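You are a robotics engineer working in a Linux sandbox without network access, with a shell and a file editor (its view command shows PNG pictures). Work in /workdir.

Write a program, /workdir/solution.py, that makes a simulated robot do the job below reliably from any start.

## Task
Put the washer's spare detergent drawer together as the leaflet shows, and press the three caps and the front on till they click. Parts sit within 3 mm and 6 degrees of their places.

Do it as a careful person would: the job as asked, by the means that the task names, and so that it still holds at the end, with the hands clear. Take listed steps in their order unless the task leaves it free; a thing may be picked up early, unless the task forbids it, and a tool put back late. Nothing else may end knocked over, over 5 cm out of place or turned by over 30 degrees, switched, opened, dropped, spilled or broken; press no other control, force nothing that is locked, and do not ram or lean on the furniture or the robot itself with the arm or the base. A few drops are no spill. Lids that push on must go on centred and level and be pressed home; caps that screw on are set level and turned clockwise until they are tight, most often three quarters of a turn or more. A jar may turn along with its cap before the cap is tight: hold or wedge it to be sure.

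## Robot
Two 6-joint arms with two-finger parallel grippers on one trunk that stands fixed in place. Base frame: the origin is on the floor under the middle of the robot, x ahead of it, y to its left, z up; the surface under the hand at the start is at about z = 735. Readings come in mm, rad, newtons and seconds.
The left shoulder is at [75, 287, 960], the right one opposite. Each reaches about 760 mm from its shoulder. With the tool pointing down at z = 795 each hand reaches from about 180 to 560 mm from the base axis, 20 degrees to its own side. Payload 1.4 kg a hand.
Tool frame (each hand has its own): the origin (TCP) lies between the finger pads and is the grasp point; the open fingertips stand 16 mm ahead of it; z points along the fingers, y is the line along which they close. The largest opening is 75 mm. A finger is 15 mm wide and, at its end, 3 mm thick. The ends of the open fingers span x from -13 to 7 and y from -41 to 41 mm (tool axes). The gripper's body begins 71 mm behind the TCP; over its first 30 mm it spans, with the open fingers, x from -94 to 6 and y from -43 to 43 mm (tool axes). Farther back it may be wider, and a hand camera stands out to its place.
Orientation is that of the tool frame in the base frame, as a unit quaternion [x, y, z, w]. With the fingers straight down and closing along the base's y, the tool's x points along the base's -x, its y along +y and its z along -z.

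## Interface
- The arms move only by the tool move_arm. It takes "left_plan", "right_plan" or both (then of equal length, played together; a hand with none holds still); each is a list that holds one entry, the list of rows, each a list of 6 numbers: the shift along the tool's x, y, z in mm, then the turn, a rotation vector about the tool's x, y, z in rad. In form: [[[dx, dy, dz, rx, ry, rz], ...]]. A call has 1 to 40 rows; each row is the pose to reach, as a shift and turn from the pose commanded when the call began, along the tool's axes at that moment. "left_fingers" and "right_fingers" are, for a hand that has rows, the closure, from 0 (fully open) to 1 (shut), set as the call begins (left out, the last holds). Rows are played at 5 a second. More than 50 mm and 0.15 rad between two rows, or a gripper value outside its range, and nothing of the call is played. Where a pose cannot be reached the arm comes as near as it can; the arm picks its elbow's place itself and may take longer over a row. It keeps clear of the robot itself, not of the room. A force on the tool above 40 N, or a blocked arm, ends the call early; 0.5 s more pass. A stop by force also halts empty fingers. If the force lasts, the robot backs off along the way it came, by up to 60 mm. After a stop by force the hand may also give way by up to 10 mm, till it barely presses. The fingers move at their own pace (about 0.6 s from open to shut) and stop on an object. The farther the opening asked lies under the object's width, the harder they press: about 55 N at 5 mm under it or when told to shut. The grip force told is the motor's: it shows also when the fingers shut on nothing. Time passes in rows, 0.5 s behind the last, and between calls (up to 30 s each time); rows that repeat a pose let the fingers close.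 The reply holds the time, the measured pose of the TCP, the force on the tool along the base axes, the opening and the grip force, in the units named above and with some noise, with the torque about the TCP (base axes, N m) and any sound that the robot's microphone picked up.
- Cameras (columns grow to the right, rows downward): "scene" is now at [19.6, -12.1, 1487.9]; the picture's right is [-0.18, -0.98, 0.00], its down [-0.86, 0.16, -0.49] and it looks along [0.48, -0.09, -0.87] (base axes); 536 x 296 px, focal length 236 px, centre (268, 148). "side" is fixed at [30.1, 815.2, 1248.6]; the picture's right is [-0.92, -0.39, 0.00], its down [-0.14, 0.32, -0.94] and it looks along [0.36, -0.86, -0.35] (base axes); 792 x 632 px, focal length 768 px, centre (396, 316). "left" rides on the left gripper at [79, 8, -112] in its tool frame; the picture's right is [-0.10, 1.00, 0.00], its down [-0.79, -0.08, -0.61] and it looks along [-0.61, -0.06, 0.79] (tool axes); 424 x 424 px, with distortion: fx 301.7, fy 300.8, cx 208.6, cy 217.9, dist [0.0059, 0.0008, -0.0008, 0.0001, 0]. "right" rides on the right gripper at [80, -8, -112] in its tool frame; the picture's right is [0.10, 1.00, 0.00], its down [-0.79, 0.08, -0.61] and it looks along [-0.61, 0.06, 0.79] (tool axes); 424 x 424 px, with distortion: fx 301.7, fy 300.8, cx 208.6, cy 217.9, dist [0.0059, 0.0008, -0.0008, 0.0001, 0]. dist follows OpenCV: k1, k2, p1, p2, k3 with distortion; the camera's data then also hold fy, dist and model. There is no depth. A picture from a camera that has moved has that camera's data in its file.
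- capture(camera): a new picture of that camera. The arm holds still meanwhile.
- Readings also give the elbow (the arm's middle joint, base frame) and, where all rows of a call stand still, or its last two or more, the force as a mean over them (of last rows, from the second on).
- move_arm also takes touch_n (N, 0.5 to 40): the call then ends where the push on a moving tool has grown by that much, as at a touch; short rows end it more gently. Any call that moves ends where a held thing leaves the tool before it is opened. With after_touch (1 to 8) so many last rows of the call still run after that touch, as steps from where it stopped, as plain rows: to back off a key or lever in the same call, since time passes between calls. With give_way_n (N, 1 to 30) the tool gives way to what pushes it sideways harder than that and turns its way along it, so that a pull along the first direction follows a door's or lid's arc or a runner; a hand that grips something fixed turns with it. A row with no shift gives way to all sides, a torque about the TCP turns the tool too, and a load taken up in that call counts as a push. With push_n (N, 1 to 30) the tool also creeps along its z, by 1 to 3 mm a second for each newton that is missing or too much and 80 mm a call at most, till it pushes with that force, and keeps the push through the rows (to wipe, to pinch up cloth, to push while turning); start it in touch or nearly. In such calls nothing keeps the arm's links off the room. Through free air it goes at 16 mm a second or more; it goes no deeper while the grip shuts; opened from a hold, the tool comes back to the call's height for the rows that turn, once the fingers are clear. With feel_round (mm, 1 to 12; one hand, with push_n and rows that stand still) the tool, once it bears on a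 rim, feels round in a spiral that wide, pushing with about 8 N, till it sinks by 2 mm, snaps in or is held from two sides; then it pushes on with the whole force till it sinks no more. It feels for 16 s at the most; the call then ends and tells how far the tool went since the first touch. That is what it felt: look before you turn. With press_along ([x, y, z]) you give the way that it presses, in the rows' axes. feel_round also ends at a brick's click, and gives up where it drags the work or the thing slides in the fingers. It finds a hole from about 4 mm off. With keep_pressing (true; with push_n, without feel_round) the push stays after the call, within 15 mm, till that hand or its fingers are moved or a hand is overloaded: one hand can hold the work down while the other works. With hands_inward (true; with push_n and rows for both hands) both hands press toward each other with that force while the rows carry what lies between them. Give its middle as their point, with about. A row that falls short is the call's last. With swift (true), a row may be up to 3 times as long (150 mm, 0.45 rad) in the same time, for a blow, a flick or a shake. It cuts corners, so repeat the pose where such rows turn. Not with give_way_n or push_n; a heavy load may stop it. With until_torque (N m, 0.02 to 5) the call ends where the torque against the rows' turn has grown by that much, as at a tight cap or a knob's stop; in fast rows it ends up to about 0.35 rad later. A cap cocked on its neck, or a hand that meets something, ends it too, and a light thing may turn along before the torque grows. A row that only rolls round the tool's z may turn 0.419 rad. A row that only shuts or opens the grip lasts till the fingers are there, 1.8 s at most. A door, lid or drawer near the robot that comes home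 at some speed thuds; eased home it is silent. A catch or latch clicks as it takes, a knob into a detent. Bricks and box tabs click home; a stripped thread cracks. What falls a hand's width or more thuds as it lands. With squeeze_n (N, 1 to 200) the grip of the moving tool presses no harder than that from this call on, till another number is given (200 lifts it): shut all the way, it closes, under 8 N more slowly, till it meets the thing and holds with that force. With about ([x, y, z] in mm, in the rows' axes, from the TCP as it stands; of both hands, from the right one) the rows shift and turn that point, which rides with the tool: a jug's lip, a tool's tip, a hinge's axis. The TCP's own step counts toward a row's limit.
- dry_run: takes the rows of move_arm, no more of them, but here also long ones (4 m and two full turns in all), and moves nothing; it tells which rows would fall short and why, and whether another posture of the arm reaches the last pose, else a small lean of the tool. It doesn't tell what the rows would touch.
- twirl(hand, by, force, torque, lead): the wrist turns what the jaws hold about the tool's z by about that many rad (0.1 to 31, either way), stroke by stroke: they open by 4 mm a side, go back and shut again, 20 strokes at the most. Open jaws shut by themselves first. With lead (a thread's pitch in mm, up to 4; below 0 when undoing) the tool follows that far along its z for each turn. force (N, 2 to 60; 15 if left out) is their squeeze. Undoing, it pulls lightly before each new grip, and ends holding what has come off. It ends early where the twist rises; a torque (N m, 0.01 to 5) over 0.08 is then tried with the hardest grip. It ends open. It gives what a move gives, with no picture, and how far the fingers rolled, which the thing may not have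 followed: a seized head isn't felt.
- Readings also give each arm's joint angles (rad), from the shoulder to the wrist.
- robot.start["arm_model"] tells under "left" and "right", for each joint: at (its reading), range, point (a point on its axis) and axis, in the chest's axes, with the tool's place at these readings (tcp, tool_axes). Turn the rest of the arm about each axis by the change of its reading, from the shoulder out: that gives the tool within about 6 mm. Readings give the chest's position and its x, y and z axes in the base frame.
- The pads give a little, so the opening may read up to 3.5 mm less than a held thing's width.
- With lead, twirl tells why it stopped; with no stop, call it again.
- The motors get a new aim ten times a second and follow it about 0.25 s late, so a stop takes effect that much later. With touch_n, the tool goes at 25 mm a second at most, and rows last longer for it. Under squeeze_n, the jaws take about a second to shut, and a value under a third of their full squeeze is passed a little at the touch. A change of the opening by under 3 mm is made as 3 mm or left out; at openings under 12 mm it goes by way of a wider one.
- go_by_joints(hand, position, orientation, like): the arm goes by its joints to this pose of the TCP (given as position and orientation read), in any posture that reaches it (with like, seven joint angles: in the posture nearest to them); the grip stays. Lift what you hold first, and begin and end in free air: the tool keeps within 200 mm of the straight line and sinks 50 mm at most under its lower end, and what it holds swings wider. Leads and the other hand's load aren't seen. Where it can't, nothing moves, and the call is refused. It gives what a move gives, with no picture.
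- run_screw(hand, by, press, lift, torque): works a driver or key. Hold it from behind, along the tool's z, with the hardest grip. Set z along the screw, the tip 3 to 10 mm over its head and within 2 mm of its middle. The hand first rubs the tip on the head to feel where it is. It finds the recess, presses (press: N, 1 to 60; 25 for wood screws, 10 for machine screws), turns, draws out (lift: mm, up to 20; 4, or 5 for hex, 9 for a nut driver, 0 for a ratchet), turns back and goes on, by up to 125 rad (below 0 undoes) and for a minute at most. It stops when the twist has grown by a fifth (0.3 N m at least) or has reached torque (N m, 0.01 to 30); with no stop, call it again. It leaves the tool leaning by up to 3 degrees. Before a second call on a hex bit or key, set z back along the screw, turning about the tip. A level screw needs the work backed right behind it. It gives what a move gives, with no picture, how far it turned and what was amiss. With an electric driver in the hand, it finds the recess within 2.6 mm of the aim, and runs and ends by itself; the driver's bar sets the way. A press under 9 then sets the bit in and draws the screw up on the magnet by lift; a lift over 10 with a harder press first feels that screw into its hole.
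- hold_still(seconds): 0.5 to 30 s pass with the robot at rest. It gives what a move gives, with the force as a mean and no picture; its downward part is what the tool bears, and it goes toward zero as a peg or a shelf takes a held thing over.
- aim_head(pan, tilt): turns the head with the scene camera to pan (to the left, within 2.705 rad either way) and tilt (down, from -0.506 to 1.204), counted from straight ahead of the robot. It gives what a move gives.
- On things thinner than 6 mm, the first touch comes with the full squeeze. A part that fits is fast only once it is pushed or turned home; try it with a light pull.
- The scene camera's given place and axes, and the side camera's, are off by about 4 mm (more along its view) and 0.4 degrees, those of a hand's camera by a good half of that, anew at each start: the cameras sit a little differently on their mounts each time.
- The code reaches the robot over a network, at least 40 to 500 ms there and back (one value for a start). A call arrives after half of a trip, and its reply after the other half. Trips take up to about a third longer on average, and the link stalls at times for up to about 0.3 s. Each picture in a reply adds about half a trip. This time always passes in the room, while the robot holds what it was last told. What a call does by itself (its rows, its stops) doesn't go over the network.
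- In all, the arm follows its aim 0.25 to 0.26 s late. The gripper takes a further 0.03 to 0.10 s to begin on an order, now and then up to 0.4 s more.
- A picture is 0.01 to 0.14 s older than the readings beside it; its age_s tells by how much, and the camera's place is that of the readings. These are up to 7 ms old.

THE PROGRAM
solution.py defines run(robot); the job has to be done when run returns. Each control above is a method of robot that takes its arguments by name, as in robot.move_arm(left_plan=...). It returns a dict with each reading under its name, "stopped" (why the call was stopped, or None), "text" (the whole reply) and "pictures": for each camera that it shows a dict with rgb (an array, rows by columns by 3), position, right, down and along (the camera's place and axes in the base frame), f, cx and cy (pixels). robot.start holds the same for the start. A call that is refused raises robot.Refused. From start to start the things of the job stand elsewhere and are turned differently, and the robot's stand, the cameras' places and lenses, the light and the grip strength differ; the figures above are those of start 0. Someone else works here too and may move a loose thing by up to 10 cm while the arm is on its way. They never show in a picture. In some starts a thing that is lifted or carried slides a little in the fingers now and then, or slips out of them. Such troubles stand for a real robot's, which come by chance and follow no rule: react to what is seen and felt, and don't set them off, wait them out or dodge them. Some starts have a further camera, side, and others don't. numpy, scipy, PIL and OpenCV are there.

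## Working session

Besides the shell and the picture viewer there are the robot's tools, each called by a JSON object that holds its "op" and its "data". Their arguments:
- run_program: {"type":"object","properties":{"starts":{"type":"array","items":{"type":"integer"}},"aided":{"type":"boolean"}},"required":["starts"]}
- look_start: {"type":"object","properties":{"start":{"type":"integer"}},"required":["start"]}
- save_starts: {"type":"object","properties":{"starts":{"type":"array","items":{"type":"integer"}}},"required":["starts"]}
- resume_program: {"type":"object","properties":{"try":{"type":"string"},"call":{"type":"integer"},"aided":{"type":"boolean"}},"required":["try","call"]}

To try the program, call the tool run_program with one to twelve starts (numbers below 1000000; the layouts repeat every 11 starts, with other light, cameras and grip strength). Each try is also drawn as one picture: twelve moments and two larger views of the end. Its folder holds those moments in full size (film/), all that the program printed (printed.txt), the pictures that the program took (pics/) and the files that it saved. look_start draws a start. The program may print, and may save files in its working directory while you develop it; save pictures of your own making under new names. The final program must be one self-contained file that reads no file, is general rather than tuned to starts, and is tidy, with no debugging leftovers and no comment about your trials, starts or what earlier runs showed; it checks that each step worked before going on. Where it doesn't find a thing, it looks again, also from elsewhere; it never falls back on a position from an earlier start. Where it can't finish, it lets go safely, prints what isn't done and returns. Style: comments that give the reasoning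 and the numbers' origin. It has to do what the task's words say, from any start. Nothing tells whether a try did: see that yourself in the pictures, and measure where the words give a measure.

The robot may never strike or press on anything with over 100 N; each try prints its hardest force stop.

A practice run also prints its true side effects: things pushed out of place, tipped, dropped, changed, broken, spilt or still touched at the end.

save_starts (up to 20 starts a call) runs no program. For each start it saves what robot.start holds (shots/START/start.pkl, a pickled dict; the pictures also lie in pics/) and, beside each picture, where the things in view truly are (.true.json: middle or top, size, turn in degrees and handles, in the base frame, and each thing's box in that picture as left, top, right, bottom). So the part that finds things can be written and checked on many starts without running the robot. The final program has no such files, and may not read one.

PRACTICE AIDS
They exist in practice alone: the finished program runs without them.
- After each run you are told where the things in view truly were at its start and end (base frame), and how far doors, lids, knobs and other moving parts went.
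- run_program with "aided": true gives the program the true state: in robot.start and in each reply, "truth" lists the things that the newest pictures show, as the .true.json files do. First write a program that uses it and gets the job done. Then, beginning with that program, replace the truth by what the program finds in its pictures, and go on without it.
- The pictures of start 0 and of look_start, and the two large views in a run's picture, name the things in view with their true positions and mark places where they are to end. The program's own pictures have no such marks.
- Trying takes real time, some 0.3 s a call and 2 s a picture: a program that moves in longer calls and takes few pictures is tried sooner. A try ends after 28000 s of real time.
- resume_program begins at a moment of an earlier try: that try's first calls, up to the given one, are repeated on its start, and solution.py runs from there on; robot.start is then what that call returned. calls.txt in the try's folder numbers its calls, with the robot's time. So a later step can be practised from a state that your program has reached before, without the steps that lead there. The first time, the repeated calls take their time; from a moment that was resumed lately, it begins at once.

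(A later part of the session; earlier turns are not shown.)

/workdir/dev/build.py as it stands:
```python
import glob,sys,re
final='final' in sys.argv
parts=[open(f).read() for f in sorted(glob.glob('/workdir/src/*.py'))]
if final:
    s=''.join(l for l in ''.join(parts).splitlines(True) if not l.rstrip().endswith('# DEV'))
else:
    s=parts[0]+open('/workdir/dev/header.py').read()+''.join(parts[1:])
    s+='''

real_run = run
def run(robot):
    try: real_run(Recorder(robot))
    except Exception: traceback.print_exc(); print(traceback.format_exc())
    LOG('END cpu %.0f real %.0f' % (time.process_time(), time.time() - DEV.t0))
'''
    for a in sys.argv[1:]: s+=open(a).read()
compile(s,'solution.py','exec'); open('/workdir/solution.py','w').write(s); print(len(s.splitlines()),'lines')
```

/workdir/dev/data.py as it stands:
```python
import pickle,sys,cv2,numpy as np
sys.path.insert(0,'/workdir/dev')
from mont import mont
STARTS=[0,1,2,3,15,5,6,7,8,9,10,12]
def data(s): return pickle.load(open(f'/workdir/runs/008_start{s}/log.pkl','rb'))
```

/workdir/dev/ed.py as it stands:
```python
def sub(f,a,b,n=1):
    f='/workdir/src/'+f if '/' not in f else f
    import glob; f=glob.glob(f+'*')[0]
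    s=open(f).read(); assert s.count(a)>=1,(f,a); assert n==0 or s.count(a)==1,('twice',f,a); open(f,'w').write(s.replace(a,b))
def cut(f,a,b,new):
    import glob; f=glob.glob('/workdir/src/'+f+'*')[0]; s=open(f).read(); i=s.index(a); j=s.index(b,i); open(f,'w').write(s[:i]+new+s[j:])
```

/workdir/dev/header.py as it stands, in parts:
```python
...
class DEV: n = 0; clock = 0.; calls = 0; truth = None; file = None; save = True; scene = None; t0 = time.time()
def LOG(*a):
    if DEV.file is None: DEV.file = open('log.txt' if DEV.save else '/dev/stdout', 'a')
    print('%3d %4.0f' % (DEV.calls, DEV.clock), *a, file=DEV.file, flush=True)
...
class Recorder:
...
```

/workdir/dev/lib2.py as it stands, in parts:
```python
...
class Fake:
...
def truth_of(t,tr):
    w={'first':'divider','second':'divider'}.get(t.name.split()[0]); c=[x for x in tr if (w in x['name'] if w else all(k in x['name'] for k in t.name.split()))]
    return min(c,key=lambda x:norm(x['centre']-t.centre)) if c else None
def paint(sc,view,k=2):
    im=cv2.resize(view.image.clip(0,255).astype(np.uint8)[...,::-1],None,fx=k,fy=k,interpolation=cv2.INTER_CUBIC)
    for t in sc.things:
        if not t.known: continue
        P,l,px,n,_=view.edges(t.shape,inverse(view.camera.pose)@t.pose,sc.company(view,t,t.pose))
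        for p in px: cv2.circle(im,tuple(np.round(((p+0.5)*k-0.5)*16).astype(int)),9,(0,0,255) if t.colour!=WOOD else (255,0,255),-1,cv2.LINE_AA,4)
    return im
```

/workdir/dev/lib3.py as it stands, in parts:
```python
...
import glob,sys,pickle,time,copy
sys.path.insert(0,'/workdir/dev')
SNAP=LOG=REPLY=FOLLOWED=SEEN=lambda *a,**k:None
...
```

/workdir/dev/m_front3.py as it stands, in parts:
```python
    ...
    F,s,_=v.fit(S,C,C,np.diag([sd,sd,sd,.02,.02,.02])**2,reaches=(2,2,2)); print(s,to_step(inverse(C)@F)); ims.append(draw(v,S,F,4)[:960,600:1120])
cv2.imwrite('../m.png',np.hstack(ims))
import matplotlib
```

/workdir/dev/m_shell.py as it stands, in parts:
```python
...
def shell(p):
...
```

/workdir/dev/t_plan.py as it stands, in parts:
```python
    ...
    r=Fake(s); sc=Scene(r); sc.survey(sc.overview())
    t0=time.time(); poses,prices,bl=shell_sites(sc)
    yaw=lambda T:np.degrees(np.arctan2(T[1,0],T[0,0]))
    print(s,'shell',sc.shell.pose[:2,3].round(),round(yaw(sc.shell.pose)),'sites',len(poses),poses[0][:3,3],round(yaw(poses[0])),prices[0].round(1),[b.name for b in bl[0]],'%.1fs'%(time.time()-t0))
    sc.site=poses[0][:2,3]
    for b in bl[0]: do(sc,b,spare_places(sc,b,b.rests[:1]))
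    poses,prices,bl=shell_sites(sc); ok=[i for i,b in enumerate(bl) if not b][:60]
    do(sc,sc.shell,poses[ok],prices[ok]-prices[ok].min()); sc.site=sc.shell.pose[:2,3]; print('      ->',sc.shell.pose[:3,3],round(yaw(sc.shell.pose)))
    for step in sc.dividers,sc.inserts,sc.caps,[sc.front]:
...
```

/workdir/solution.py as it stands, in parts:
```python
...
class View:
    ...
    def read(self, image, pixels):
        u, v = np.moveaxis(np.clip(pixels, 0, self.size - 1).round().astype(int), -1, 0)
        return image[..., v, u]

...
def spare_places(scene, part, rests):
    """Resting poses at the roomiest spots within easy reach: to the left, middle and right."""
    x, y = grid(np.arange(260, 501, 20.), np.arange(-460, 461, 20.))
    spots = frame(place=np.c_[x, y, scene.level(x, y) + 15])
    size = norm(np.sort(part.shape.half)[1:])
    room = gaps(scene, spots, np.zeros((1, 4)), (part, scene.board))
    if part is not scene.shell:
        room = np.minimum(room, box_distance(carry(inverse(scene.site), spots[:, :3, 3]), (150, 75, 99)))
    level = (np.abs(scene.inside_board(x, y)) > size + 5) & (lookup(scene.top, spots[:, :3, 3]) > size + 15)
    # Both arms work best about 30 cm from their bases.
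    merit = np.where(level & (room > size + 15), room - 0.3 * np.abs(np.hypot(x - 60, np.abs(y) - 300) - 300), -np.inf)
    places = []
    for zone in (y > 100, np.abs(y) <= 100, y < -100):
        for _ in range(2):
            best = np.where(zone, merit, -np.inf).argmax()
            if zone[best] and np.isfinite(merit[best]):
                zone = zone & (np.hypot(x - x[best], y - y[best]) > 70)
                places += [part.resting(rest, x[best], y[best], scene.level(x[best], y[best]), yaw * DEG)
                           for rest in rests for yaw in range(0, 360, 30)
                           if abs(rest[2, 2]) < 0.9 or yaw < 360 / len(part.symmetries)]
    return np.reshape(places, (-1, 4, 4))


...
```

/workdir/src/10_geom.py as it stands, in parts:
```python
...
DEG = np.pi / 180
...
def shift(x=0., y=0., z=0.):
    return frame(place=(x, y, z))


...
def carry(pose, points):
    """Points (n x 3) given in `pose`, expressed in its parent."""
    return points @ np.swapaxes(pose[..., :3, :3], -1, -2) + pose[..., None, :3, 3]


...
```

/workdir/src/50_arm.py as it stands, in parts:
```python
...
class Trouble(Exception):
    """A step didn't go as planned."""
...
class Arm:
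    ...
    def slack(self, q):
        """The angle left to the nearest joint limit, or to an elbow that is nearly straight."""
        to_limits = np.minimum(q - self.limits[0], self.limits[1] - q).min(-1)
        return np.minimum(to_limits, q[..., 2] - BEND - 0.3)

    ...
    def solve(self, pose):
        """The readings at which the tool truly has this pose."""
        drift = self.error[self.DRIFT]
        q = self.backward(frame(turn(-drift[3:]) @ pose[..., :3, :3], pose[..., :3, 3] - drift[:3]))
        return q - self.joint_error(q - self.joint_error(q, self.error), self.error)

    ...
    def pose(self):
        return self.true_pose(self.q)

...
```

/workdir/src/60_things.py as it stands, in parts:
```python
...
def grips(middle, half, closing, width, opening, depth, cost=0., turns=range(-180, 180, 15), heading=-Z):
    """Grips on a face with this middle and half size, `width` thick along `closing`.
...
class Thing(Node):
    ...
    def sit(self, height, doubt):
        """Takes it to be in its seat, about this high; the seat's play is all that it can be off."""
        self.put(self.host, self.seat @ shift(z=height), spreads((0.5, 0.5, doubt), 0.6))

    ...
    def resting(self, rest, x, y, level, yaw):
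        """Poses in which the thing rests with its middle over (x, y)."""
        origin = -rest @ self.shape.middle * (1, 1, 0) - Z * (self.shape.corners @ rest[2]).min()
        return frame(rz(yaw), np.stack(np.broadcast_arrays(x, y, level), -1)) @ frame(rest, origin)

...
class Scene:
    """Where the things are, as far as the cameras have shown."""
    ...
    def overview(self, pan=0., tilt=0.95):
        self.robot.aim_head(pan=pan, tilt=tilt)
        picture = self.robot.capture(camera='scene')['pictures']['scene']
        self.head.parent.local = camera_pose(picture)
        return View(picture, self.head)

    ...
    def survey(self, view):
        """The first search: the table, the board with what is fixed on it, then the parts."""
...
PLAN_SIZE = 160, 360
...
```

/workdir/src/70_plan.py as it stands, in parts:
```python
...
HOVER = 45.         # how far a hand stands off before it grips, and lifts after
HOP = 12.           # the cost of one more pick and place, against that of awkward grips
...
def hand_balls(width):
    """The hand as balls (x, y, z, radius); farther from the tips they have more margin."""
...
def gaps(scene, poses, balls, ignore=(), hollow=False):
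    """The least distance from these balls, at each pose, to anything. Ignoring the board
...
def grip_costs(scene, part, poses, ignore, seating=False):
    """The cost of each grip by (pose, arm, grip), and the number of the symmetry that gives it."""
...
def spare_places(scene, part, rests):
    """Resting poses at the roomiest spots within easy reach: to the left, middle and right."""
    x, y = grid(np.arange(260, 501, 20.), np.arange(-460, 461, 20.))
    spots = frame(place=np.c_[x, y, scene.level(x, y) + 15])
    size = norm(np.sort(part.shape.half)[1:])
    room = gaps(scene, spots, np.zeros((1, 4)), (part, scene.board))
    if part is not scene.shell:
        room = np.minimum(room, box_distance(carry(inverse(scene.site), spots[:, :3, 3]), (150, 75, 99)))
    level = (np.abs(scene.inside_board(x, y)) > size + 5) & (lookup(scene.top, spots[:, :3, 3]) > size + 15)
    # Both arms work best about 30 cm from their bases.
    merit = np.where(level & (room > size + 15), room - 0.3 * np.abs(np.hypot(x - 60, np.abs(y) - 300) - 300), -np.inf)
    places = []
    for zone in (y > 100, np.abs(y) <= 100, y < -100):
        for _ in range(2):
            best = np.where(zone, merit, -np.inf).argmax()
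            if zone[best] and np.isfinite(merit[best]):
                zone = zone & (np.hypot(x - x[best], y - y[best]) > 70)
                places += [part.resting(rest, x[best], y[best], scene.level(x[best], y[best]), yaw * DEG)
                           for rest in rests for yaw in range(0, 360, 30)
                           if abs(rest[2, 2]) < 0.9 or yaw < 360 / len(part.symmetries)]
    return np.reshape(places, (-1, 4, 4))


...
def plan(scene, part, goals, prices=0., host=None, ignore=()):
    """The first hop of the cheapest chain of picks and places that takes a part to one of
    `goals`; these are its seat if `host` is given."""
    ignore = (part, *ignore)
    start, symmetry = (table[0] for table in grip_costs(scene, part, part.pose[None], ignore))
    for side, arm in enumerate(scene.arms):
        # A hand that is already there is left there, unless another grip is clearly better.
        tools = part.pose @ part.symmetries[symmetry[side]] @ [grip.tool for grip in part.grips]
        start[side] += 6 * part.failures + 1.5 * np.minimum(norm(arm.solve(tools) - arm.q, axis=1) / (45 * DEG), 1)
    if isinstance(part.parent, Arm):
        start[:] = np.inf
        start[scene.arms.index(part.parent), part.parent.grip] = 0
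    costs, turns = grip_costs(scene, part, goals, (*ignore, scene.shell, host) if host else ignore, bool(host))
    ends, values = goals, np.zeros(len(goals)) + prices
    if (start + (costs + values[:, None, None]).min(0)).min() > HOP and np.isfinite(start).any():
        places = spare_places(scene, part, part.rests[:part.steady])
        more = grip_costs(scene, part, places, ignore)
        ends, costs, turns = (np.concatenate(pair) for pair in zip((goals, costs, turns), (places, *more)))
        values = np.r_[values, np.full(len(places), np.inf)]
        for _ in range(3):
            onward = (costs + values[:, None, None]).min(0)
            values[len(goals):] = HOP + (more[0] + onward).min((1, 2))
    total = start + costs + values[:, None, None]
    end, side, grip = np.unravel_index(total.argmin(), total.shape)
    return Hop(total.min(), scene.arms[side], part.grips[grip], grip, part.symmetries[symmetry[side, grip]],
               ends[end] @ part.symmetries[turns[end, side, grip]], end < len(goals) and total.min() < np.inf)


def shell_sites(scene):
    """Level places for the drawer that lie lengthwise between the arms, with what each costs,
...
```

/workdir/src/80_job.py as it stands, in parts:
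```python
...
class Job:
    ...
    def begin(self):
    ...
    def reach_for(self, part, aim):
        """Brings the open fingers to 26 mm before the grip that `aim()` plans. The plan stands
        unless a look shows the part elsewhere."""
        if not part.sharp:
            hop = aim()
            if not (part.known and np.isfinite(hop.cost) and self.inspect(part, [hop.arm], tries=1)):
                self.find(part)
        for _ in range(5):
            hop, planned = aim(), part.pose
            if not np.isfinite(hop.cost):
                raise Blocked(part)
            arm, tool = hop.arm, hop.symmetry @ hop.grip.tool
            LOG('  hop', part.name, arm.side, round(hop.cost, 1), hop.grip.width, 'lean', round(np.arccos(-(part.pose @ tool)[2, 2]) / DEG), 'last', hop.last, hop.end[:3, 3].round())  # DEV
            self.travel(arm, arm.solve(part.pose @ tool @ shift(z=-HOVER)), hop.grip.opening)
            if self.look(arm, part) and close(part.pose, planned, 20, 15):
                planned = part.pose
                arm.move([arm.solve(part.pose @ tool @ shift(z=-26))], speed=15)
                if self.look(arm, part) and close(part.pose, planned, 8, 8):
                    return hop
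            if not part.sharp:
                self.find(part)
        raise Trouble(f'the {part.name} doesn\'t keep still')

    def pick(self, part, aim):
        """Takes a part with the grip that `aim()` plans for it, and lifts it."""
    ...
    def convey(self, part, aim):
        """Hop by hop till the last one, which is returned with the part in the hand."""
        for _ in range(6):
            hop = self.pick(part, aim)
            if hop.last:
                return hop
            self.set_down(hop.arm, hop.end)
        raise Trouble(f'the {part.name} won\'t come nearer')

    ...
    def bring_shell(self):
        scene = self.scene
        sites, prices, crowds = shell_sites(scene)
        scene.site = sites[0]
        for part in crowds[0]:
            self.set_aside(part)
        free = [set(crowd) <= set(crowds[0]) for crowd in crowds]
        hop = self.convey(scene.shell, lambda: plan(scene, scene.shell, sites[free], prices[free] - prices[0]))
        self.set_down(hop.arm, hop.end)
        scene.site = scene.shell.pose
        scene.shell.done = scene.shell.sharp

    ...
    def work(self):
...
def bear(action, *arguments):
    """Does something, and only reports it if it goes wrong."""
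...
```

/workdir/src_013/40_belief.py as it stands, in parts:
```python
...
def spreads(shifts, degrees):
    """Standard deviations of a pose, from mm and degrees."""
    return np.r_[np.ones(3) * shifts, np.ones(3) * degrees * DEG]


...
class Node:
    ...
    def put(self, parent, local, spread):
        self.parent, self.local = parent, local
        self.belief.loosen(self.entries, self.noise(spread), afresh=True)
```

```bash
cd /workdir/dev; export OMP_NUM_THREADS=1; cat > /tmp/e.py <<'E'
import sys; sys.path.insert(0,'/workdir/dev')
from ed import *
sub('80','scene.shell.done = scene.shell.sharp','scene.shell.done |= scene.shell.sharp')
sub('80','''        scene.site = sites[0]
''','''        if not len(sites):
            raise Trouble('there is no room for the drawer')
        scene.site = sites[0]
''')
sub('t_plan.py' if 0 else '/workdir/dev/t_plan.py','sc.site=poses[0][:2,3]','sc.site=poses[0]')
sub('/workdir/dev/t_plan.py','sc.site=sc.shell.pose[:2,3]','sc.site=sc.shell.pose')
sub('/workdir/dev/t_plan.py',"    t0=time.time(); poses","    print('leaflet',sc.leaflet.pose[:3,3],sc.leaflet.pose[:3,2],[p.name for p in sc.parts if not p.known])\n    t0=time.time(); poses")
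E
python3 /tmp/e.py; cat > e2.py <<'E'


# experiment: lets parts go at random moments
import random
P_DROP = 0.6
class Dropper(Recorder):
    job = None; at = {}; seen = set()
    def __getattr__(s, name):
        call = Recorder.__getattr__(s, name)
        if name != 'move_arm': return call
        def move(**args):
            side = 'left' if 'left_plan' in args else 'right'
            arm = s.job.arms[side == 'right']; part = arm.held
            if part is None: return call(**args)
            if part.name not in s.seen:
                s.seen.add(part.name)
                if random.random() < (0.3 if part.name == 'shell' else P_DROP): s.at[part.name] = DEV.clock + random.uniform(0.8, 15)
            rows = args[side + '_plan'][0]; when = s.at.get(part.name, 1e9)
            if DEV.clock + len(rows) / 5 + 0.5 < when: return call(**args)
            del s.at[part.name]
            k = int(np.clip((when - DEV.clock) * 5, 1, len(rows)))
            call(**{side + '_plan': [rows[:k]]})
            call(**{side + '_plan': [[[0] * 6] * 4], side + '_fingers': max(0, 1 - (arm.width + 8) / 75)})
            r = dict(call(**{side + '_plan': [[[0] * 6] * 6], side + '_fingers': 1}))
            LOG('DROPPED', part.name, r[side + '_position'], 'width', r[side + '_width'])
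            r['stopped'] = 'forced drop'
            return r
        return move
def assemble(self):
    scene = self.scene
    self.begin()
    tries = dict.fromkeys(scene.parts, 0)
    for step in [scene.shell], scene.dividers, scene.inserts, scene.caps, [scene.front]:
        while left := [part for part in step if not part.done and tries[part] < 4 and (part.host is None or part.host.done)]:
            bear(self.advance, left, tries)
Job.assemble = assemble
def run(robot):
    try:
        r = Dropper(robot); r.job = Job(r); r.job.work()
    except Exception: traceback.print_exc(); print(traceback.format_exc())
    LOG('END cpu %.0f real %.0f' % (time.process_time(), time.time() - DEV.t0))
E
(python3 t_plan.py 0 > o0.txt 2>&1 & python3 t_plan.py 1 > o1.txt 2>&1; wait); cat o0.txt o1.txt | cut -c1-170; python3 -m pyflakes --version
```

```text
leaflet [684.49 -41.89 735.06] [0.47 0.02 0.88] []
0 shell [450. -32.] -81 sites 57 [280.   0. 735.] 100 27.5 [] 1.0s
    shell r c4 w3 l0>0 0.1s
      -> [280.   0. 735.] 100
    first divider r c2 w3 l0>0 0.1s
    second divider r c2 w3 l0>0 0.1s
    green insert l c2 w56 l4>0 0.2s
    yellow insert l c2 w56 l5>0 0.2s
    blue insert l c16 w56 l22>30 @320,380 0.5s ; l c2 w56 l0>0 0.1s
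    green cap r c43 w24 l12>10 @320,-480 1.1s ; r c23 w24 l40>45 @320,-460 1.1s ; r c2 w24 l0>0 0.1s
    yellow cap r c2 w24 l0>0 0.1s
    blue cap l c2 w24 l1>0 0.1s
    front r c57 w53 l15>15 @486,42 0.3s ; l c42 w53 l45>45 @504,109 0.3s ; l c22 w27 l45>45 @476,120 0.3s ; l c2 w27 l0>0 0.1s
leaflet [739.28 246.7  734.98] [ 0.5  -0.02  0.87] []
2 shell [456. 235.] -12 sites 80 [300.   0. 735.] 90 56.6 [] 1.4s
    shell l c5 w3 l0>0 0.2s
      -> [320.   0. 735.] 90
    first divider r c10 w3 l15>15 0.1s
    second divider r c10 w3 l15>15 0.1s
    green insert l c10 w56 l12>15 0.2s
    yellow insert l c10 w56 l12>15 0.1s
    blue insert l c38 w56 l53>30 @371,319 0.5s ; l c20 w56 l45>45 @360,300 0.5s ; l c2 w56 l0>0 0.2s
    green cap r c44 w42 l15>5 @378,-270 0.9s ; r c23 w24 l40>45 @440,-260 0.9s ; r c2 w24 l0>0 0.1s
    yellow cap r c16 w24 l30>30 @360,-260 0.9s ; r c2 w24 l0>0 0.1s
    blue cap l c16 w24 l30>30 @360,300 0.9s ; l c2 w24 l0>0 0.1s
    front l c59 w53 l45>45 @366,403 0.3s ; l c37 w27 l15>15 @336,426 0.3s ; l c22 w27 l45>45 @336,398 0.3s ; l c2 w27 l0>0 0.1s
leaflet [676.6  -22.03 734.97] [ 0.49 -0.    0.87] []
15 shell [456.  -8.] -91 sites 80 [270.   0. 735.] 90 24.6 [] 1.1s
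    shell l c37 w3 l15>15 0.2s
      -> [290.   0. 735.] -90
    first divider r c11 w3 l15>15 0.1s
    second divider r c11 w3 l15>15 0.1s
    green insert l c4 w56 l3>0 0.2s
    yellow insert l c9 w56 l9>15 0.2s
    blue insert r c18 w3 l30>30 @500,100 0.5s ; l c2 w56 l0>0 0.2s
    green cap r c41 w24 l5>5 @510,-78 1.2s ; l c23 w24 l40>45 @340,380 1.2s ; l c2 w24 l0>0 0.1s
    yellow cap r c2 w24 l1>0 0.1s
    blue cap l c2 w24 l0>0 0.1s
    front r c22 w27 l11>0 @496,-101 0.3s ; r c10 w27 l15>15 0.1s
leaflet [694.3   -6.89 735.01] [ 0.49 -0.03  0.87] []
6 shell [552.   2.] 78 sites 80 [290.   0. 735.] 80 25.4 [] 1.2s
    shell r c6 w3 l30>30 0.2s
      -> [290.   0. 735.] 80
    first divider r c2 w3 l0>0 0.1s
    second divider r c2 w3 l0>0 0.1s
    green insert l c23 w56 l34>45 @500,-40 0.5s ; r c6 w56 l0>0 0.2s
    yellow insert l c12 w56 l18>15 0.5s
    blue insert l c2 w56 l3>0 0.1s
    green cap r c2 w24 l1>0 0.1s
    yellow cap r c45 w42 l4>5 @300,-359 1.2s ; r c24 w24 l36>50 @320,-460 1.2s ; r c2 w24 l0>0 0.1s
    blue cap l c23 w24 l40>45 @340,400 1.2s ; l c2 w24 l0>0 0.1s
    front r c3 w27 l1>0 0.0s
leaflet [725.64  52.68 734.99] [0.5  0.01 0.87] []
8 shell [589.  40.] 75 sites 80 [300. -20. 735.] 80 14.7 [] 1.5s
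    shell r c9 w3 l45>45 0.2s
      -> [300. -20. 735.] 80
    first divider r c2 w3 l0>0 0.1s
    second divider r c2 w3 l0>0 0.1s
    green insert l c2 w56 l2>0 0.2s
    yellow insert l c2 w56 l2>0 0.2s
    blue insert l c12 w56 l6>15 0.6s
    green cap r c44 w24 l4>5 @340,-420 1.3s ; r c23 w24 l40>45 @500,60 1.3s ; l c2 w24 l0>0 0.1s
    yellow cap r c3 w24 l1>0 0.1s
    blue cap l c46 w42 l15>5 @378,310 1.3s ; l c23 w24 l40>45 @360,300 1.3s ; l c2 w24 l0>0 0.1s
    front r c7 w27 l4>0 0.1s
leaflet [745.81  50.46 734.99] [0.5  0.02 0.87] []
10 shell [594.  44.] 3 sites 80 [300.   0. 735.] 90 34.2 [] 1.4s
    shell l c6 w3 l30>30 0.2s
      -> [320.   0. 735.] -90
    first divider r c2 w3 l0>0 0.1s
    second divider r c2 w3 l0>0 0.1s
    green insert l c6 w56 l4>0 0.2s
    yellow insert l c10 w56 l16>15 0.2s
    blue insert l c22 w3 l42>45 @360,300 0.5s ; l c2 w56 l0>0 0.2s
    green cap r c42 w24 l3>5 @340,-420 1.3s ; r c23 w24 l40>45 @340,-400 1.3s ; r c2 w24 l0>0 0.1s
    yellow cap r c2 w24 l1>0 0.1s
    blue cap l c23 w24 l41>45 @360,300 1.3s ; l c2 w24 l0>0 0.1s
    front r c56 w53 l1>0 @362,-413 0.3s ; r c42 w53 l45>45 @446,-423 0.3s ; r c22 w27 l45>45 @343,-400 0.3s ; r c2 w27 l0>0 0.1s
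leaflet [ 729.97 -134.33  735.  ] [ 0.49 -0.01  0.87] []
1 shell [ 523. -126.] -90 sites 80 [300.   0. 735.] 90 37.0 [] 1.2s
    shell r c2 w3 l0>0 0.2s
      -> [300.   0. 735.] 90
    first divider r c2 w3 l0>0 0.1s
    second divider r c2 w3 l0>0 0.1s
    green insert r c4 w56 l4>0 0.2s
    yellow insert l c17 w56 l32>30 @360,300 0.5s ; l c2 w56 l0>0 0.1s
    blue insert l c22 w56 l40>45 @360,300 0.5s ; l c2 w56 l0>0 0.2s
    green cap r c49 w42 l45>5 @320,-460 1.1s ; r c23 w24 l40>45 @500,-100 1.2s ; r c2 w24 l0>0 0.1s
    yellow cap r c11 w24 l14>15 0.1s
    blue cap l c23 w24 l41>45 @360,300 1.2s ; l c2 w24 l0>0 0.1s
    front r c65 w53 l45>45 @364,-310 0.2s ; r c45 w27 l15>15 @356,-321 0.2s ; r c30 w27 l45>45 @343,-301 0.2s ; r c10 w27 l15>15 0.1s
leaflet [696.33 -21.32 735.01] [ 0.49 -0.04  0.87] []
3 shell [460. -59.] -87 sites 80 [270.   0. 735.] 90 28.5 [] 1.1s
    shell r c4 w3 l0>0 0.2s
      -> [270.   0. 735.] 90
    first divider r c2 w3 l0>0 0.1s
    second divider r c2 w3 l0>0 0.1s
    green insert l c20 w56 l42>45 @340,360 0.5s ; l c2 w56 l0>0 0.2s
    yellow insert l c1 w56 l4>0 0.1s
    blue insert l c16 w56 l27>30 @340,360 0.5s ; l c2 w56 l0>0 0.2s
    green cap l cinf w24 l139>135 @239,-81 0.1s ; FAIL!!!!
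    yellow cap r c2 w24 l0>0 0.1s
    blue cap l c2 w24 l0>0 0.1s
    front r c4 w27 l1>0 0.0s
leaflet [744.53 237.74 734.98] [0.5  0.01 0.87] []
5 shell [436. 241.] -38 sites 80 [300.   0. 735.] 90 34.8 [] 1.5s
    shell l c5 w3 l0>0 0.2s
      -> [310.   0. 735.] 110
    first divider r c10 w3 l15>15 0.1s
    second divider r c4 w3 l0>0 0.1s
    green insert l c21 w3 l37>45 @360,320 0.5s ; l c2 w56 l0>0 0.2s
    yellow insert l c2 w56 l6>0 0.2s
    blue insert l c2 w56 l3>0 0.2s
    green cap r c16 w24 l30>30 @460,100 1.1s ; l c2 w24 l0>0 0.1s
    yellow cap r c16 w24 l30>30 @460,100 1.1s ; l c2 w24 l0>0 0.1s
    blue cap l c48 w24 l34>34 @360,299 1.2s ; l c24 w24 l36>50 @360,320 1.2s ; l c2 w24 l0>0 0.1s
    front l c58 w53 l46>45 @366,403 0.3s ; l c37 w27 l15>15 @336,426 0.3s ; l c22 w27 l45>45 @336,398 0.3s ; l c2 w27 l0>0 0.1s
leaflet [740.57 160.51 735.  ] [0.49 0.01 0.87] []
7 shell [509. 152.] -9 sites 80 [300.   0. 735.] 90 47.7 [] 1.4s
    shell l c5 w3 l0>0 0.2s
      -> [320.   0. 735.] 90
    first divider r c10 w3 l15>15 0.1s
    second divider r c2 w3 l0>0 0.1s
    green insert l c18 w3 l28>30 @360,300 0.5s ; l c2 w56 l0>0 0.2s
    yellow insert l c4 w56 l4>0 0.2s
    blue insert l c22 w3 l42>45 @360,300 0.5s ; l c2 w56 l0>0 0.2s
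    green cap r c24 w24 l42>45 @360,-300 1.3s ; r c2 w24 l0>0 0.1s
    yellow cap r c16 w24 l30>30 @480,20 1.3s ; l c2 w24 l0>0 0.1s
    blue cap l c44 w24 l19>19 @510,118 1.4s ; l c23 w24 l40>45 @360,300 1.4s ; l c2 w24 l0>0 0.1s
    front l c18 w27 l29>30 @336,400 0.3s ; l c2 w27 l0>0 0.1s
leaflet [728.47  44.17 734.97] [0.5  0.03 0.87] []
9 shell [588.  40.] 5 sites 80 [320. -40. 735.] -90 16.5 [] 1.5s
    shell l c5 w3 l30>30 0.2s
      -> [320. -40. 735.] -90
    first divider r c2 w3 l0>0 0.1s
    second divider r c2 w3 l0>0 0.1s
    green insert l c4 w56 l2>0 0.2s
    yellow insert l c2 w56 l2>0 0.2s
    blue insert r c3 w56 l0>0 0.2s
    green cap r c24 w24 l42>45 @340,-400 1.2s ; r c2 w24 l0>0 0.1s
    yellow cap r c3 w24 l0>0 0.1s
    blue cap l c24 w24 l41>45 @360,300 1.2s ; l c2 w24 l0>0 0.1s
    front l cinf w27 l89>15 @320,-165 0.3s ; FAIL!!!!
python3.13: No module named pyflakes
```

```bash
cd /workdir/dev; export OMP_NUM_THREADS=1; cat > t20.py <<'E'
from lib2 import *
for s,name in (3,'green cap'),(9,'front'):
    r=Fake(s); sc=Scene(r); v=sc.overview(); sc.survey(v)
    p=[t for t in sc.parts if t.name==name][0]; x=truth_of(p,r.tr)
    print(s,name,p.known,p.centre,p.pose[:3,:3].round(2).tolist(),'truth',x['centre'],x['yaw'],x['tilt'])
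    poses,prices,bl=shell_sites(sc); sc.site=poses[0]; sc.shell.put(None,poses[0],spreads(1,1))
    for q in sc.parts:
        if q is not p and q is not sc.shell and q.host is sc.shell and q is not sc.front: q.sit(0,1)
    c=grip_costs(sc,p,p.pose[None],(p,))[0][0]; print(np.isfinite(c).sum(1))
    for n,g in enumerate(p.grips):
        for S in p.symmetries[::6]:
            T=p.pose@S@g.tool; lean=np.degrees(np.arccos(-T[2,2]))
            if lean<56 and p is sc.front: print(n,g.width,round(lean),T[:3,3].round(),[ (np.min([a.slack(a.solve(t)) for t in (T,T@shift(z=-HOVER),shift(z=HOVER)@T)])/DEG).round() for a in sc.arms],gaps(sc,T[None],hand_balls(g.opening),(p,),True).round(1))
    cv2.imwrite('../m%d.png'%s,paint(sc,v,3)[150:620,330:1330])
E
python3 t20.py
```

```text
3 green cap True [ 554.6  -448.7   745.15] [[-0.06, -0.04, 1.0], [0.0, -1.0, -0.04], [1.0, 0.0, 0.06]] truth [541.0, -433.0, 755.0] -177.0 85
[0 0]
9 front True [ 552.17 -121.95  761.95] [[-0.07, -0.57, 0.82], [-0.03, -0.82, -0.57], [1.0, -0.07, 0.04]] truth [543.0, -125.0, 761.0] -36.0 90
[0 4]
18 52.7 41 [569. -96. 773.] [np.float64(-17.0), np.float64(-42.0)] [11.5]
19 52.7 41 [569. -96. 773.] [np.float64(-17.0), np.float64(-27.0)] [-0.3]
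20 52.7 26 [568. -99. 773.] [np.float64(-17.0), np.float64(-35.0)] [9.9]
21 52.7 26 [568. -99. 773.] [np.float64(-17.0), np.float64(-17.0)] [9.1]
22 52.7 11 [ 567. -100.  772.] [np.float64(-17.0), np.float64(-30.0)] [9.5]
23 52.7 11 [ 567. -100.  772.] [np.float64(-17.0), np.float64(-17.0)] [9.1]
24 52.7 4 [ 566. -102.  772.] [np.float64(-17.0), np.float64(-25.0)] [9.4]
25 52.7 4 [ 566. -102.  772.] [np.float64(-17.0), np.float64(-17.0)] [9.6]
26 52.7 19 [ 565. -103.  772.] [np.float64(-17.0), np.float64(-23.0)] [4.2]
27 52.7 19 [ 565. -103.  772.] [np.float64(-17.0), np.float64(15.0)] [9.2]
28 52.7 34 [ 564. -105.  772.] [np.float64(-17.0), np.float64(-23.0)] [-6.6]
29 52.7 34 [ 564. -105.  772.] [np.float64(-17.0), np.float64(45.0)] [9.9]
30 52.7 49 [ 562. -107.  772.] [np.float64(-17.0), np.float64(-27.0)] [-14.4]
31 52.7 49 [ 562. -107.  772.] [np.float64(-17.0), np.float64(58.0)] [-2.6]
46 52.7 41 [ 541. -137.  770.] [np.float64(-17.0), np.float64(-40.0)] [8.1]
47 52.7 41 [ 541. -137.  770.] [np.float64(-17.0), np.float64(-26.0)] [-3.6]
48 52.7 26 [ 539. -140.  769.] [np.float64(-17.0), np.float64(-33.0)] [6.6]
49 52.7 26 [ 539. -140.  769.] [np.float64(-17.0), np.float64(-17.0)] [5.7]
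50 52.7 11 [ 538. -141.  769.] [np.float64(-17.0), np.float64(-26.0)] [6.1]
51 52.7 11 [ 538. -141.  769.] [np.float64(-17.0), np.float64(-17.0)] [5.8]
52 52.7 4 [ 537. -143.  769.] [np.float64(-17.0), np.float64(-21.0)] [6.1]
53 52.7 4 [ 537. -143.  769.] [np.float64(-17.0), np.float64(2.0)] [6.2]
54 52.7 19 [ 536. -144.  769.] [np.float64(-17.0), np.float64(-19.0)] [4.8]
55 52.7 19 [ 536. -144.  769.] [np.float64(-17.0), np.float64(38.0)] [5.9]
56 52.7 34 [ 535. -146.  769.] [np.float64(-17.0), np.float64(-19.0)] [2.7]
57 52.7 34 [ 535. -146.  769.] [np.float64(-17.0), np.float64(59.0)] [6.6]
58 52.7 49 [ 534. -148.  769.] [np.float64(-17.0), np.float64(-22.0)] [-17.8]
59 52.7 49 [ 534. -148.  769.] [np.float64(-17.0), np.float64(55.0)] [-1.5]
```

```bash
cd /workdir/dev; export OMP_NUM_THREADS=1; cat > t20.py <<'E'
from lib2 import *
for s,name in (9,'front'),:
    r=Fake(s); sc=Scene(r); v=sc.overview(); sc.survey(v)
    cv2.imwrite('../m.png',paint(sc,v,3)[100:700,100:1500])
    p=[t for t in sc.parts if t.name==name][0]
    poses,prices,bl=shell_sites(sc); sc.site=poses[0]; sc.shell.put(None,poses[0],spreads(1,1))
    for q in sc.parts:
        if q is not p and q is not sc.shell: q.sit(0,1)
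    pl=spare_places(sc,p,p.rests[:4]); print(np.unique(carry(pl,p.shape.middle[None])[:,0,:2].round(),axis=0))
    c=grip_costs(sc,p,pl,(p,))[0]
    st=grip_costs(sc,p,p.pose[None],(p,))[0][0]
    ok=np.isfinite(c+st).any((1,2)); print(np.unique(np.c_[carry(pl,p.shape.middle[None])[:,0,:2],pl[:,2,:3]][ok].round(),axis=0))
    print(np.isfinite(grip_costs(sc,p,(sc.shell.pose@p.seat)[None],(p,sc.shell),True)[0][0]).sum(1))
    print(plan(sc,p,(sc.shell.pose@p.seat)[None],host=sc.shell).cost)
E
python3 t20.py
```

```text
[[ 320. -320.]
 [ 340. -400.]
 [ 340.  260.]
 [ 340.  400.]]
[[ 320. -320.    1.    0.    0.]
 [ 340. -400.    1.    0.    0.]]
[1 2]
inf
```

View /workdir/m.png

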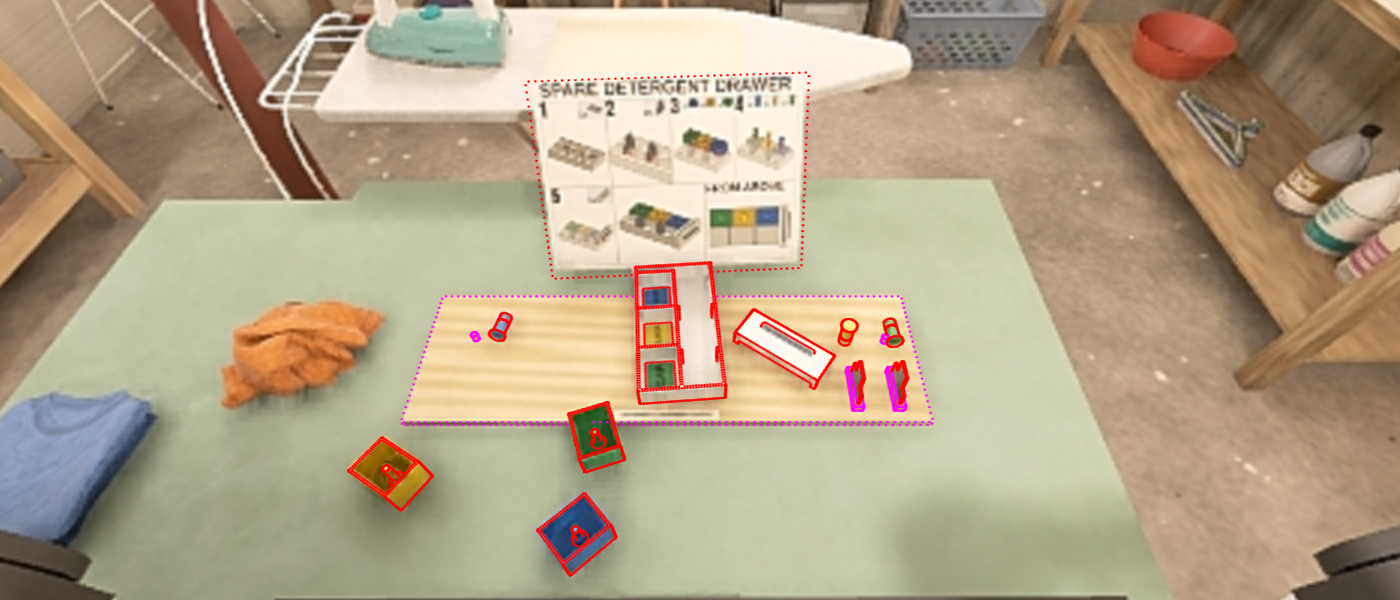

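```bash
cd /workdir/dev; export OMP_NUM_THREADS=1; cat >> t20.py <<'E'
    seat=grip_costs(sc,p,(sc.shell.pose@p.seat)[None],(p,sc.shell),True)[0]
    print([(a,n,p.grips[n].tool[:3,2].round(2).tolist(),seat[0,a,n].round()) for a,n in np.argwhere(np.isfinite(seat[0]))])
    val=np.full(len(pl),np.inf); key=np.c_[carry(pl,p.shape.middle[None])[:,0,:2],pl[:,2,:3]].round()
    for k in range(5):
        on=np.minimum(seat[0],(c+val[:,None,None]).min(0)); val=HOP+(c+on).min((1,2))
        print(k,np.unique(key[np.isfinite(val)],axis=0).tolist())
E
python3 t20.py | tail -6
```

```text
[(np.int64(0), np.int64(2), [0.0, 0.0, -1.0], np.float64(2.0)), (np.int64(1), np.int64(1), [0.0, -0.26, -0.97], np.float64(8.0)), (np.int64(1), np.int64(3), [0.0, 0.0, -1.0], np.float64(0.0))]
0 [[320.0, -320.0, 0.0, 0.0, 1.0], [340.0, -400.0, 0.0, 0.0, 1.0], [340.0, 260.0, 0.0, 0.0, 1.0], [340.0, 400.0, 0.0, 0.0, 1.0]]
1 [[320.0, -320.0, 0.0, -1.0, 0.0], [320.0, -320.0, 0.0, 0.0, 1.0], [320.0, -320.0, 0.0, 1.0, 0.0], [340.0, -400.0, 0.0, -1.0, 0.0], [340.0, -400.0, 0.0, 0.0, 1.0], [340.0, -400.0, 0.0, 1.0, 0.0], [340.0, 260.0, 0.0, -1.0, 0.0], [340.0, 260.0, 0.0, 0.0, 1.0], [340.0, 260.0, 0.0, 1.0, 0.0], [340.0, 400.0, 0.0, -1.0, 0.0], [340.0, 400.0, 0.0, 0.0, 1.0], [340.0, 400.0, 0.0, 1.0, 0.0]]
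2 [[320.0, -320.0, 0.0, -1.0, 0.0], [320.0, -320.0, 0.0, 0.0, 1.0], [320.0, -320.0, 0.0, 1.0, 0.0], [340.0, -400.0, 0.0, -1.0, 0.0], [340.0, -400.0, 0.0, 0.0, 1.0], [340.0, -400.0, 0.0, 1.0, 0.0], [340.0, 260.0, 0.0, -1.0, 0.0], [340.0, 260.0, 0.0, 0.0, 1.0], [340.0, 260.0, 0.0, 1.0, 0.0], [340.0, 400.0, 0.0, -1.0, 0.0], [340.0, 400.0, 0.0, 0.0, 1.0], [340.0, 400.0, 0.0, 1.0, 0.0]]
3 [[320.0, -320.0, 0.0, -1.0, 0.0], [320.0, -320.0, 0.0, 0.0, 1.0], [320.0, -320.0, 0.0, 1.0, 0.0], [320.0, -320.0, 1.0, 0.0, 0.0], [340.0, -400.0, 0.0, -1.0, 0.0], [340.0, -400.0, 0.0, 0.0, 1.0], [340.0, -400.0, 0.0, 1.0, 0.0], [340.0, -400.0, 1.0, 0.0, 0.0], [340.0, 260.0, 0.0, -1.0, 0.0], [340.0, 260.0, 0.0, 0.0, 1.0], [340.0, 260.0, 0.0, 1.0, 0.0], [340.0, 260.0, 1.0, 0.0, 0.0], [340.0, 400.0, 0.0, -1.0, 0.0], [340.0, 400.0, 0.0, 0.0, 1.0], [340.0, 400.0, 0.0, 1.0, 0.0], [340.0, 400.0, 1.0, 0.0, 0.0]]
4 [[320.0, -320.0, 0.0, -1.0, 0.0], [320.0, -320.0, 0.0, 0.0, 1.0], [320.0, -320.0, 0.0, 1.0, 0.0], [320.0, -320.0, 1.0, 0.0, 0.0], [340.0, -400.0, 0.0, -1.0, 0.0], [340.0, -400.0, 0.0, 0.0, 1.0], [340.0, -400.0, 0.0, 1.0, 0.0], [340.0, -400.0, 1.0, 0.0, 0.0], [340.0, 260.0, 0.0, -1.0, 0.0], [340.0, 260.0, 0.0, 0.0, 1.0], [340.0, 260.0, 0.0, 1.0, 0.0], [340.0, 260.0, 1.0, 0.0, 0.0], [340.0, 400.0, 0.0, -1.0, 0.0], [340.0, 400.0, 0.0, 0.0, 1.0], [340.0, 400.0, 0.0, 1.0, 0.0], [340.0, 400.0, 1.0, 0.0, 0.0]]
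```

```bash
cd /workdir/dev; export OMP_NUM_THREADS=1; cat > t21.py <<'E'
from lib2 import *
r=Fake(9); sc=Scene(r); a=sc.arms[1]; print(a.limits/DEG); p=sc.front
sc.room=np.full(PLAN_SIZE,500.); sc.top=sc.room
w=np.array([g.width for g in p.grips])
yaws=np.arange(0,360,7.5)
for rad in 200,250,300,350,400,450:
  for rest in p.rests[2:4]:
    P=p.resting(rest,60+rad,-300,735,yaws*DEG); c=grip_costs(sc,p,P,(p,))[0][:,1]
    B=p.resting(p.rests[1],60+rad,-300,735,yaws*DEG); U=p.resting(p.rests[0],60+rad,-300,735,yaws*DEG)
    cb=grip_costs(sc,p,B,(p,))[0][:,1].min(0); cu=grip_costs(sc,p,U,(p,))[0][:,1].min(0)
    f=lambda m:''.join('#' if v else '.' for v in np.isfinite(m).any(1))
    print(rad,'back ',f(c+cb)); print(rad,'up   ',f(c+cu))
E
python3 t21.py
```

```text
[[-148.  -88.    2.  -88.  -88. -118.]
 [ 173.  118.  175.   88.   88.  118.]]
200 back  ##############.....................#############
200 up    ................................................
200 back  ##############.....................#############
200 up    ................................................
250 back  .......##########...............##########......
250 up    ..........................####.............####.
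250 back  .......##########...............##########......
250 up    ..####.............####.........................
300 back  .........##########...........##########........
300 up    ##.....................##########.......########
300 back  .........##########...........##########........
300 up    #########.......##########.....................#
350 back  ..........########.............########.........
350 up    #.......................########################
350 back  ..........########.............########.........
350 up    #########################.......................
400 back  ...........#######.............#######..........
400 up    .........................#######################
400 back  ...........#######.............#######..........
400 up    .#######################........................
450 back  ............######.............######...........
450 up    .........................#######################
450 back  ............######.............######...........
450 up    .#######################........................
```

```bash
cd /workdir/dev; export OMP_NUM_THREADS=1; cat > /tmp/e.py <<'E'
import sys; sys.path.insert(0,'/workdir/dev')
from ed import *
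sub('70','''    # Both arms work best about 30 cm from their bases.''','''    # Both arms can lean and turn the hand most freely about 33 cm from their bases.''')
sub('70','np.abs(y) - 300) - 300), -np.inf)','np.abs(y) - 300) - 330), -np.inf)')
sub('70','''        for _ in range(2):
            best''','''        for _ in range(4):
            best''')
sub('70','''        for _ in range(3):
            onward''','''        for _ in range(5):
            onward''')
sub('80','''        for _ in range(6):
            hop = self.pick(''','''        for _ in range(8):
            hop = self.pick(''')
E
python3 /tmp/e.py; (python3 t_plan.py 0 > o0.txt 2>&1 & python3 t_plan.py 1 > o1.txt 2>&1; wait); cat o0.txt o1.txt | grep "^[0-9]\|front\|FAIL\|Err\|green cap" | cut -c1-200
```

```text
0 shell [450. -32.] -81 sites 57 [280.   0. 735.] 100 27.5 [] 1.0s
    green cap r c43 w24 l3>5 @510,-78 2.2s ; l c23 w24 l40>45 @320,380 2.2s ; l c2 w24 l0>0 0.1s
    front r c43 w53 l45>45 @526,-56 0.5s ; l c22 w27 l45>45 @476,120 0.5s ; l c2 w27 l0>0 0.1s
2 shell [456. 235.] -12 sites 80 [300.   0. 735.] 90 56.6 [] 1.4s
    green cap r c44 w42 l15>5 @398,-270 1.5s ; r c23 w24 l40>45 @440,-300 1.5s ; r c2 w24 l0>0 0.1s
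    front l c59 w53 l45>45 @366,463 0.4s ; l c37 w27 l15>15 @336,486 0.4s ; l c22 w27 l45>45 @336,458 0.3s ; l c2 w27 l0>0 0.1s
15 shell [456.  -8.] -91 sites 80 [270.   0. 735.] 90 24.6 [] 1.2s
    green cap r c41 w24 l5>5 @510,-78 2.1s ; l c23 w24 l40>45 @340,380 2.2s ; l c2 w24 l0>0 0.1s
    front r c22 w27 l11>0 @496,-101 0.5s ; r c10 w27 l15>15 0.1s
6 shell [552.   2.] 78 sites 80 [290.   0. 735.] 80 25.4 [] 1.2s
    green cap r c2 w24 l1>0 0.1s
    front r c3 w27 l1>0 0.0s
8 shell [589.  40.] 75 sites 80 [300. -20. 735.] 80 14.7 [] 1.4s
    green cap r c44 w24 l4>5 @378,-409 2.0s ; r c23 w24 l40>45 @500,60 2.0s ; l c2 w24 l0>0 0.1s
    front r c7 w27 l4>0 0.0s
10 shell [594.  44.] 3 sites 80 [300.   0. 735.] 90 34.2 [] 1.4s
    green cap r c42 w24 l3>5 @480,-80 2.1s ; l c23 w24 l40>45 @380,380 2.1s ; l c2 w24 l0>0 0.1s
    front r c43 w53 l46>45 @376,-441 0.4s ; r c22 w27 l45>45 @316,-360 0.4s ; r c2 w27 l0>0 0.1s
1 shell [ 523. -126.] -90 sites 80 [300.   0. 735.] 90 37.0 [] 1.2s
    green cap r c49 w42 l45>5 @320,-480 1.7s ; r c23 w24 l40>45 @500,-100 1.7s ; r c2 w24 l0>0 0.1s
    front r c65 w53 l45>45 @364,-310 0.4s ; r c45 w27 l15>15 @356,-321 0.4s ; r c30 w27 l45>45 @343,-301 0.4s ; r c10 w27 l15>15 0.1s
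3 shell [460. -59.] -87 sites 80 [270.   0. 735.] 90 28.5 [] 1.0s
    green cap l cinf w24 l139>135 @239,-81 0.1s ; FAIL!!!!
    front r c4 w27 l1>0 0.0s
5 shell [436. 241.] -38 sites 80 [300.   0. 735.] 90 34.8 [] 1.5s
    green cap r c16 w24 l30>30 @460,100 1.8s ; l c2 w24 l0>0 0.1s
    front l c58 w53 l46>45 @366,463 0.4s ; l c37 w27 l15>15 @336,486 0.3s ; l c22 w27 l45>45 @336,458 0.3s ; l c2 w27 l0>0 0.1s
7 shell [509. 152.] -9 sites 80 [300.   0. 735.] 90 47.7 [] 1.4s
    green cap r c24 w24 l42>45 @380,-320 1.9s ; r c2 w24 l0>0 0.1s
    front l c18 w27 l29>30 @336,380 0.4s ; l c2 w27 l0>0 0.1s
9 shell [588.  40.] 5 sites 80 [320. -40. 735.] -90 16.5 [] 1.5s
    green cap r c24 w24 l42>45 @360,-420 2.0s ; r c2 w24 l0>0 0.1s
    front r c58 w53 l19>15 @293,-360 0.4s ; r c42 w53 l45>45 @381,-436 0.4s ; r c22 w27 l45>45 @363,-420 0.4s ; r c2 w27 l0>0 0.1s
```

```bash
cd /workdir/dev; export OMP_NUM_THREADS=1; cat > /tmp/e.py <<'E'
import sys; sys.path.insert(0,'/workdir/dev')
from ed import *
sub('70','for rest in rests for yaw in range(0, 360, 30)','for rest in rests for yaw in range(0, 360, 15 if part is scene.front else 30)')
E
python3 /tmp/e.py; (python3 t_plan.py 0 > o0.txt 2>&1 & python3 t_plan.py 1 > o1.txt 2>&1; wait); cat o0.txt o1.txt | grep "front\|Err" | cut -c1-200; cd ..; python3 dev/build.py dev/e2.py
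cat > dev/names.py <<'E'
# lists global names that are used but not defined, and definitions that are never used
import ast,builtins,sys,collections,re
s=open('/workdir/solution.py').read(); t=ast.parse(s)
stored={n.id for n in ast.walk(t) if isinstance(n,ast.Name) and not isinstance(n.ctx,ast.Load)}|{n.name for n in ast.walk(t) if isinstance(n,(ast.FunctionDef,ast.ClassDef))}|{n.arg for n in ast.walk(t) if isinstance(n,ast.arg)}|{(a.asname or a.name) for n in ast.walk(t) if isinstance(n,(ast.Import,ast.ImportFrom)) for a in n.names}|{n.name for n in ast.walk(t) if isinstance(n,ast.ExceptHandler)}
print('undefined',{n.id for n in ast.walk(t) if isinstance(n,ast.Name)}-stored-set(dir(builtins)))
words=collections.Counter(re.findall(r'\w+',s))
attrs={n.attr for n in ast.walk(t) if isinstance(n,ast.Attribute) and isinstance(n.ctx,ast.Store)}
print('unused',[w for w in stored|attrs if w and words[w]==1])
own={n.attr for n in ast.walk(t) if isinstance(n,ast.Attribute) and isinstance(n.value,ast.Name) and n.value.id in('self','arm','part','scene','thing','view','hop','grip','hook')}
print('attrs',own-attrs-stored)
E
python3 dev/names.py
```

```text
    front r c42 w53 l45>45 @524,30 0.8s ; l c22 w27 l45>45 @303,459 0.8s ; l c2 w27 l0>0 0.1s
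    front l c45 w53 l45>45 @356,481 0.6s ; l c22 w27 l45>45 @336,458 0.6s ; l c2 w27 l0>0 0.1s
    front r c22 w27 l11>0 @496,-101 0.9s ; r c10 w27 l15>15 0.1s
    front r c3 w27 l1>0 0.0s
    front r c7 w27 l4>0 0.0s
    front r c43 w53 l46>45 @381,-436 0.6s ; r c22 w27 l45>45 @316,-360 0.6s ; r c2 w27 l0>0 0.1s
    front r c52 w53 l45>45 @361,-316 0.6s ; r c30 w27 l45>45 @343,-301 0.6s ; r c10 w27 l15>15 0.1s
    front r c4 w27 l1>0 0.0s
    front l c45 w53 l46>45 @356,481 0.6s ; l c22 w27 l45>45 @336,458 0.6s ; l c2 w27 l0>0 0.1s
    front l c18 w27 l29>30 @336,459 0.6s ; l c2 w27 l0>0 0.1s
    front r c58 w53 l19>15 @386,-420 0.6s ; r c42 w53 l45>45 @381,-436 0.6s ; r c22 w27 l45>45 @296,-458 0.6s ; r c2 w27 l0>0 0.1s
2067 lines
undefined set()
unused ['os', 'nodes', 'attempt', 'P']
attrs set()
```

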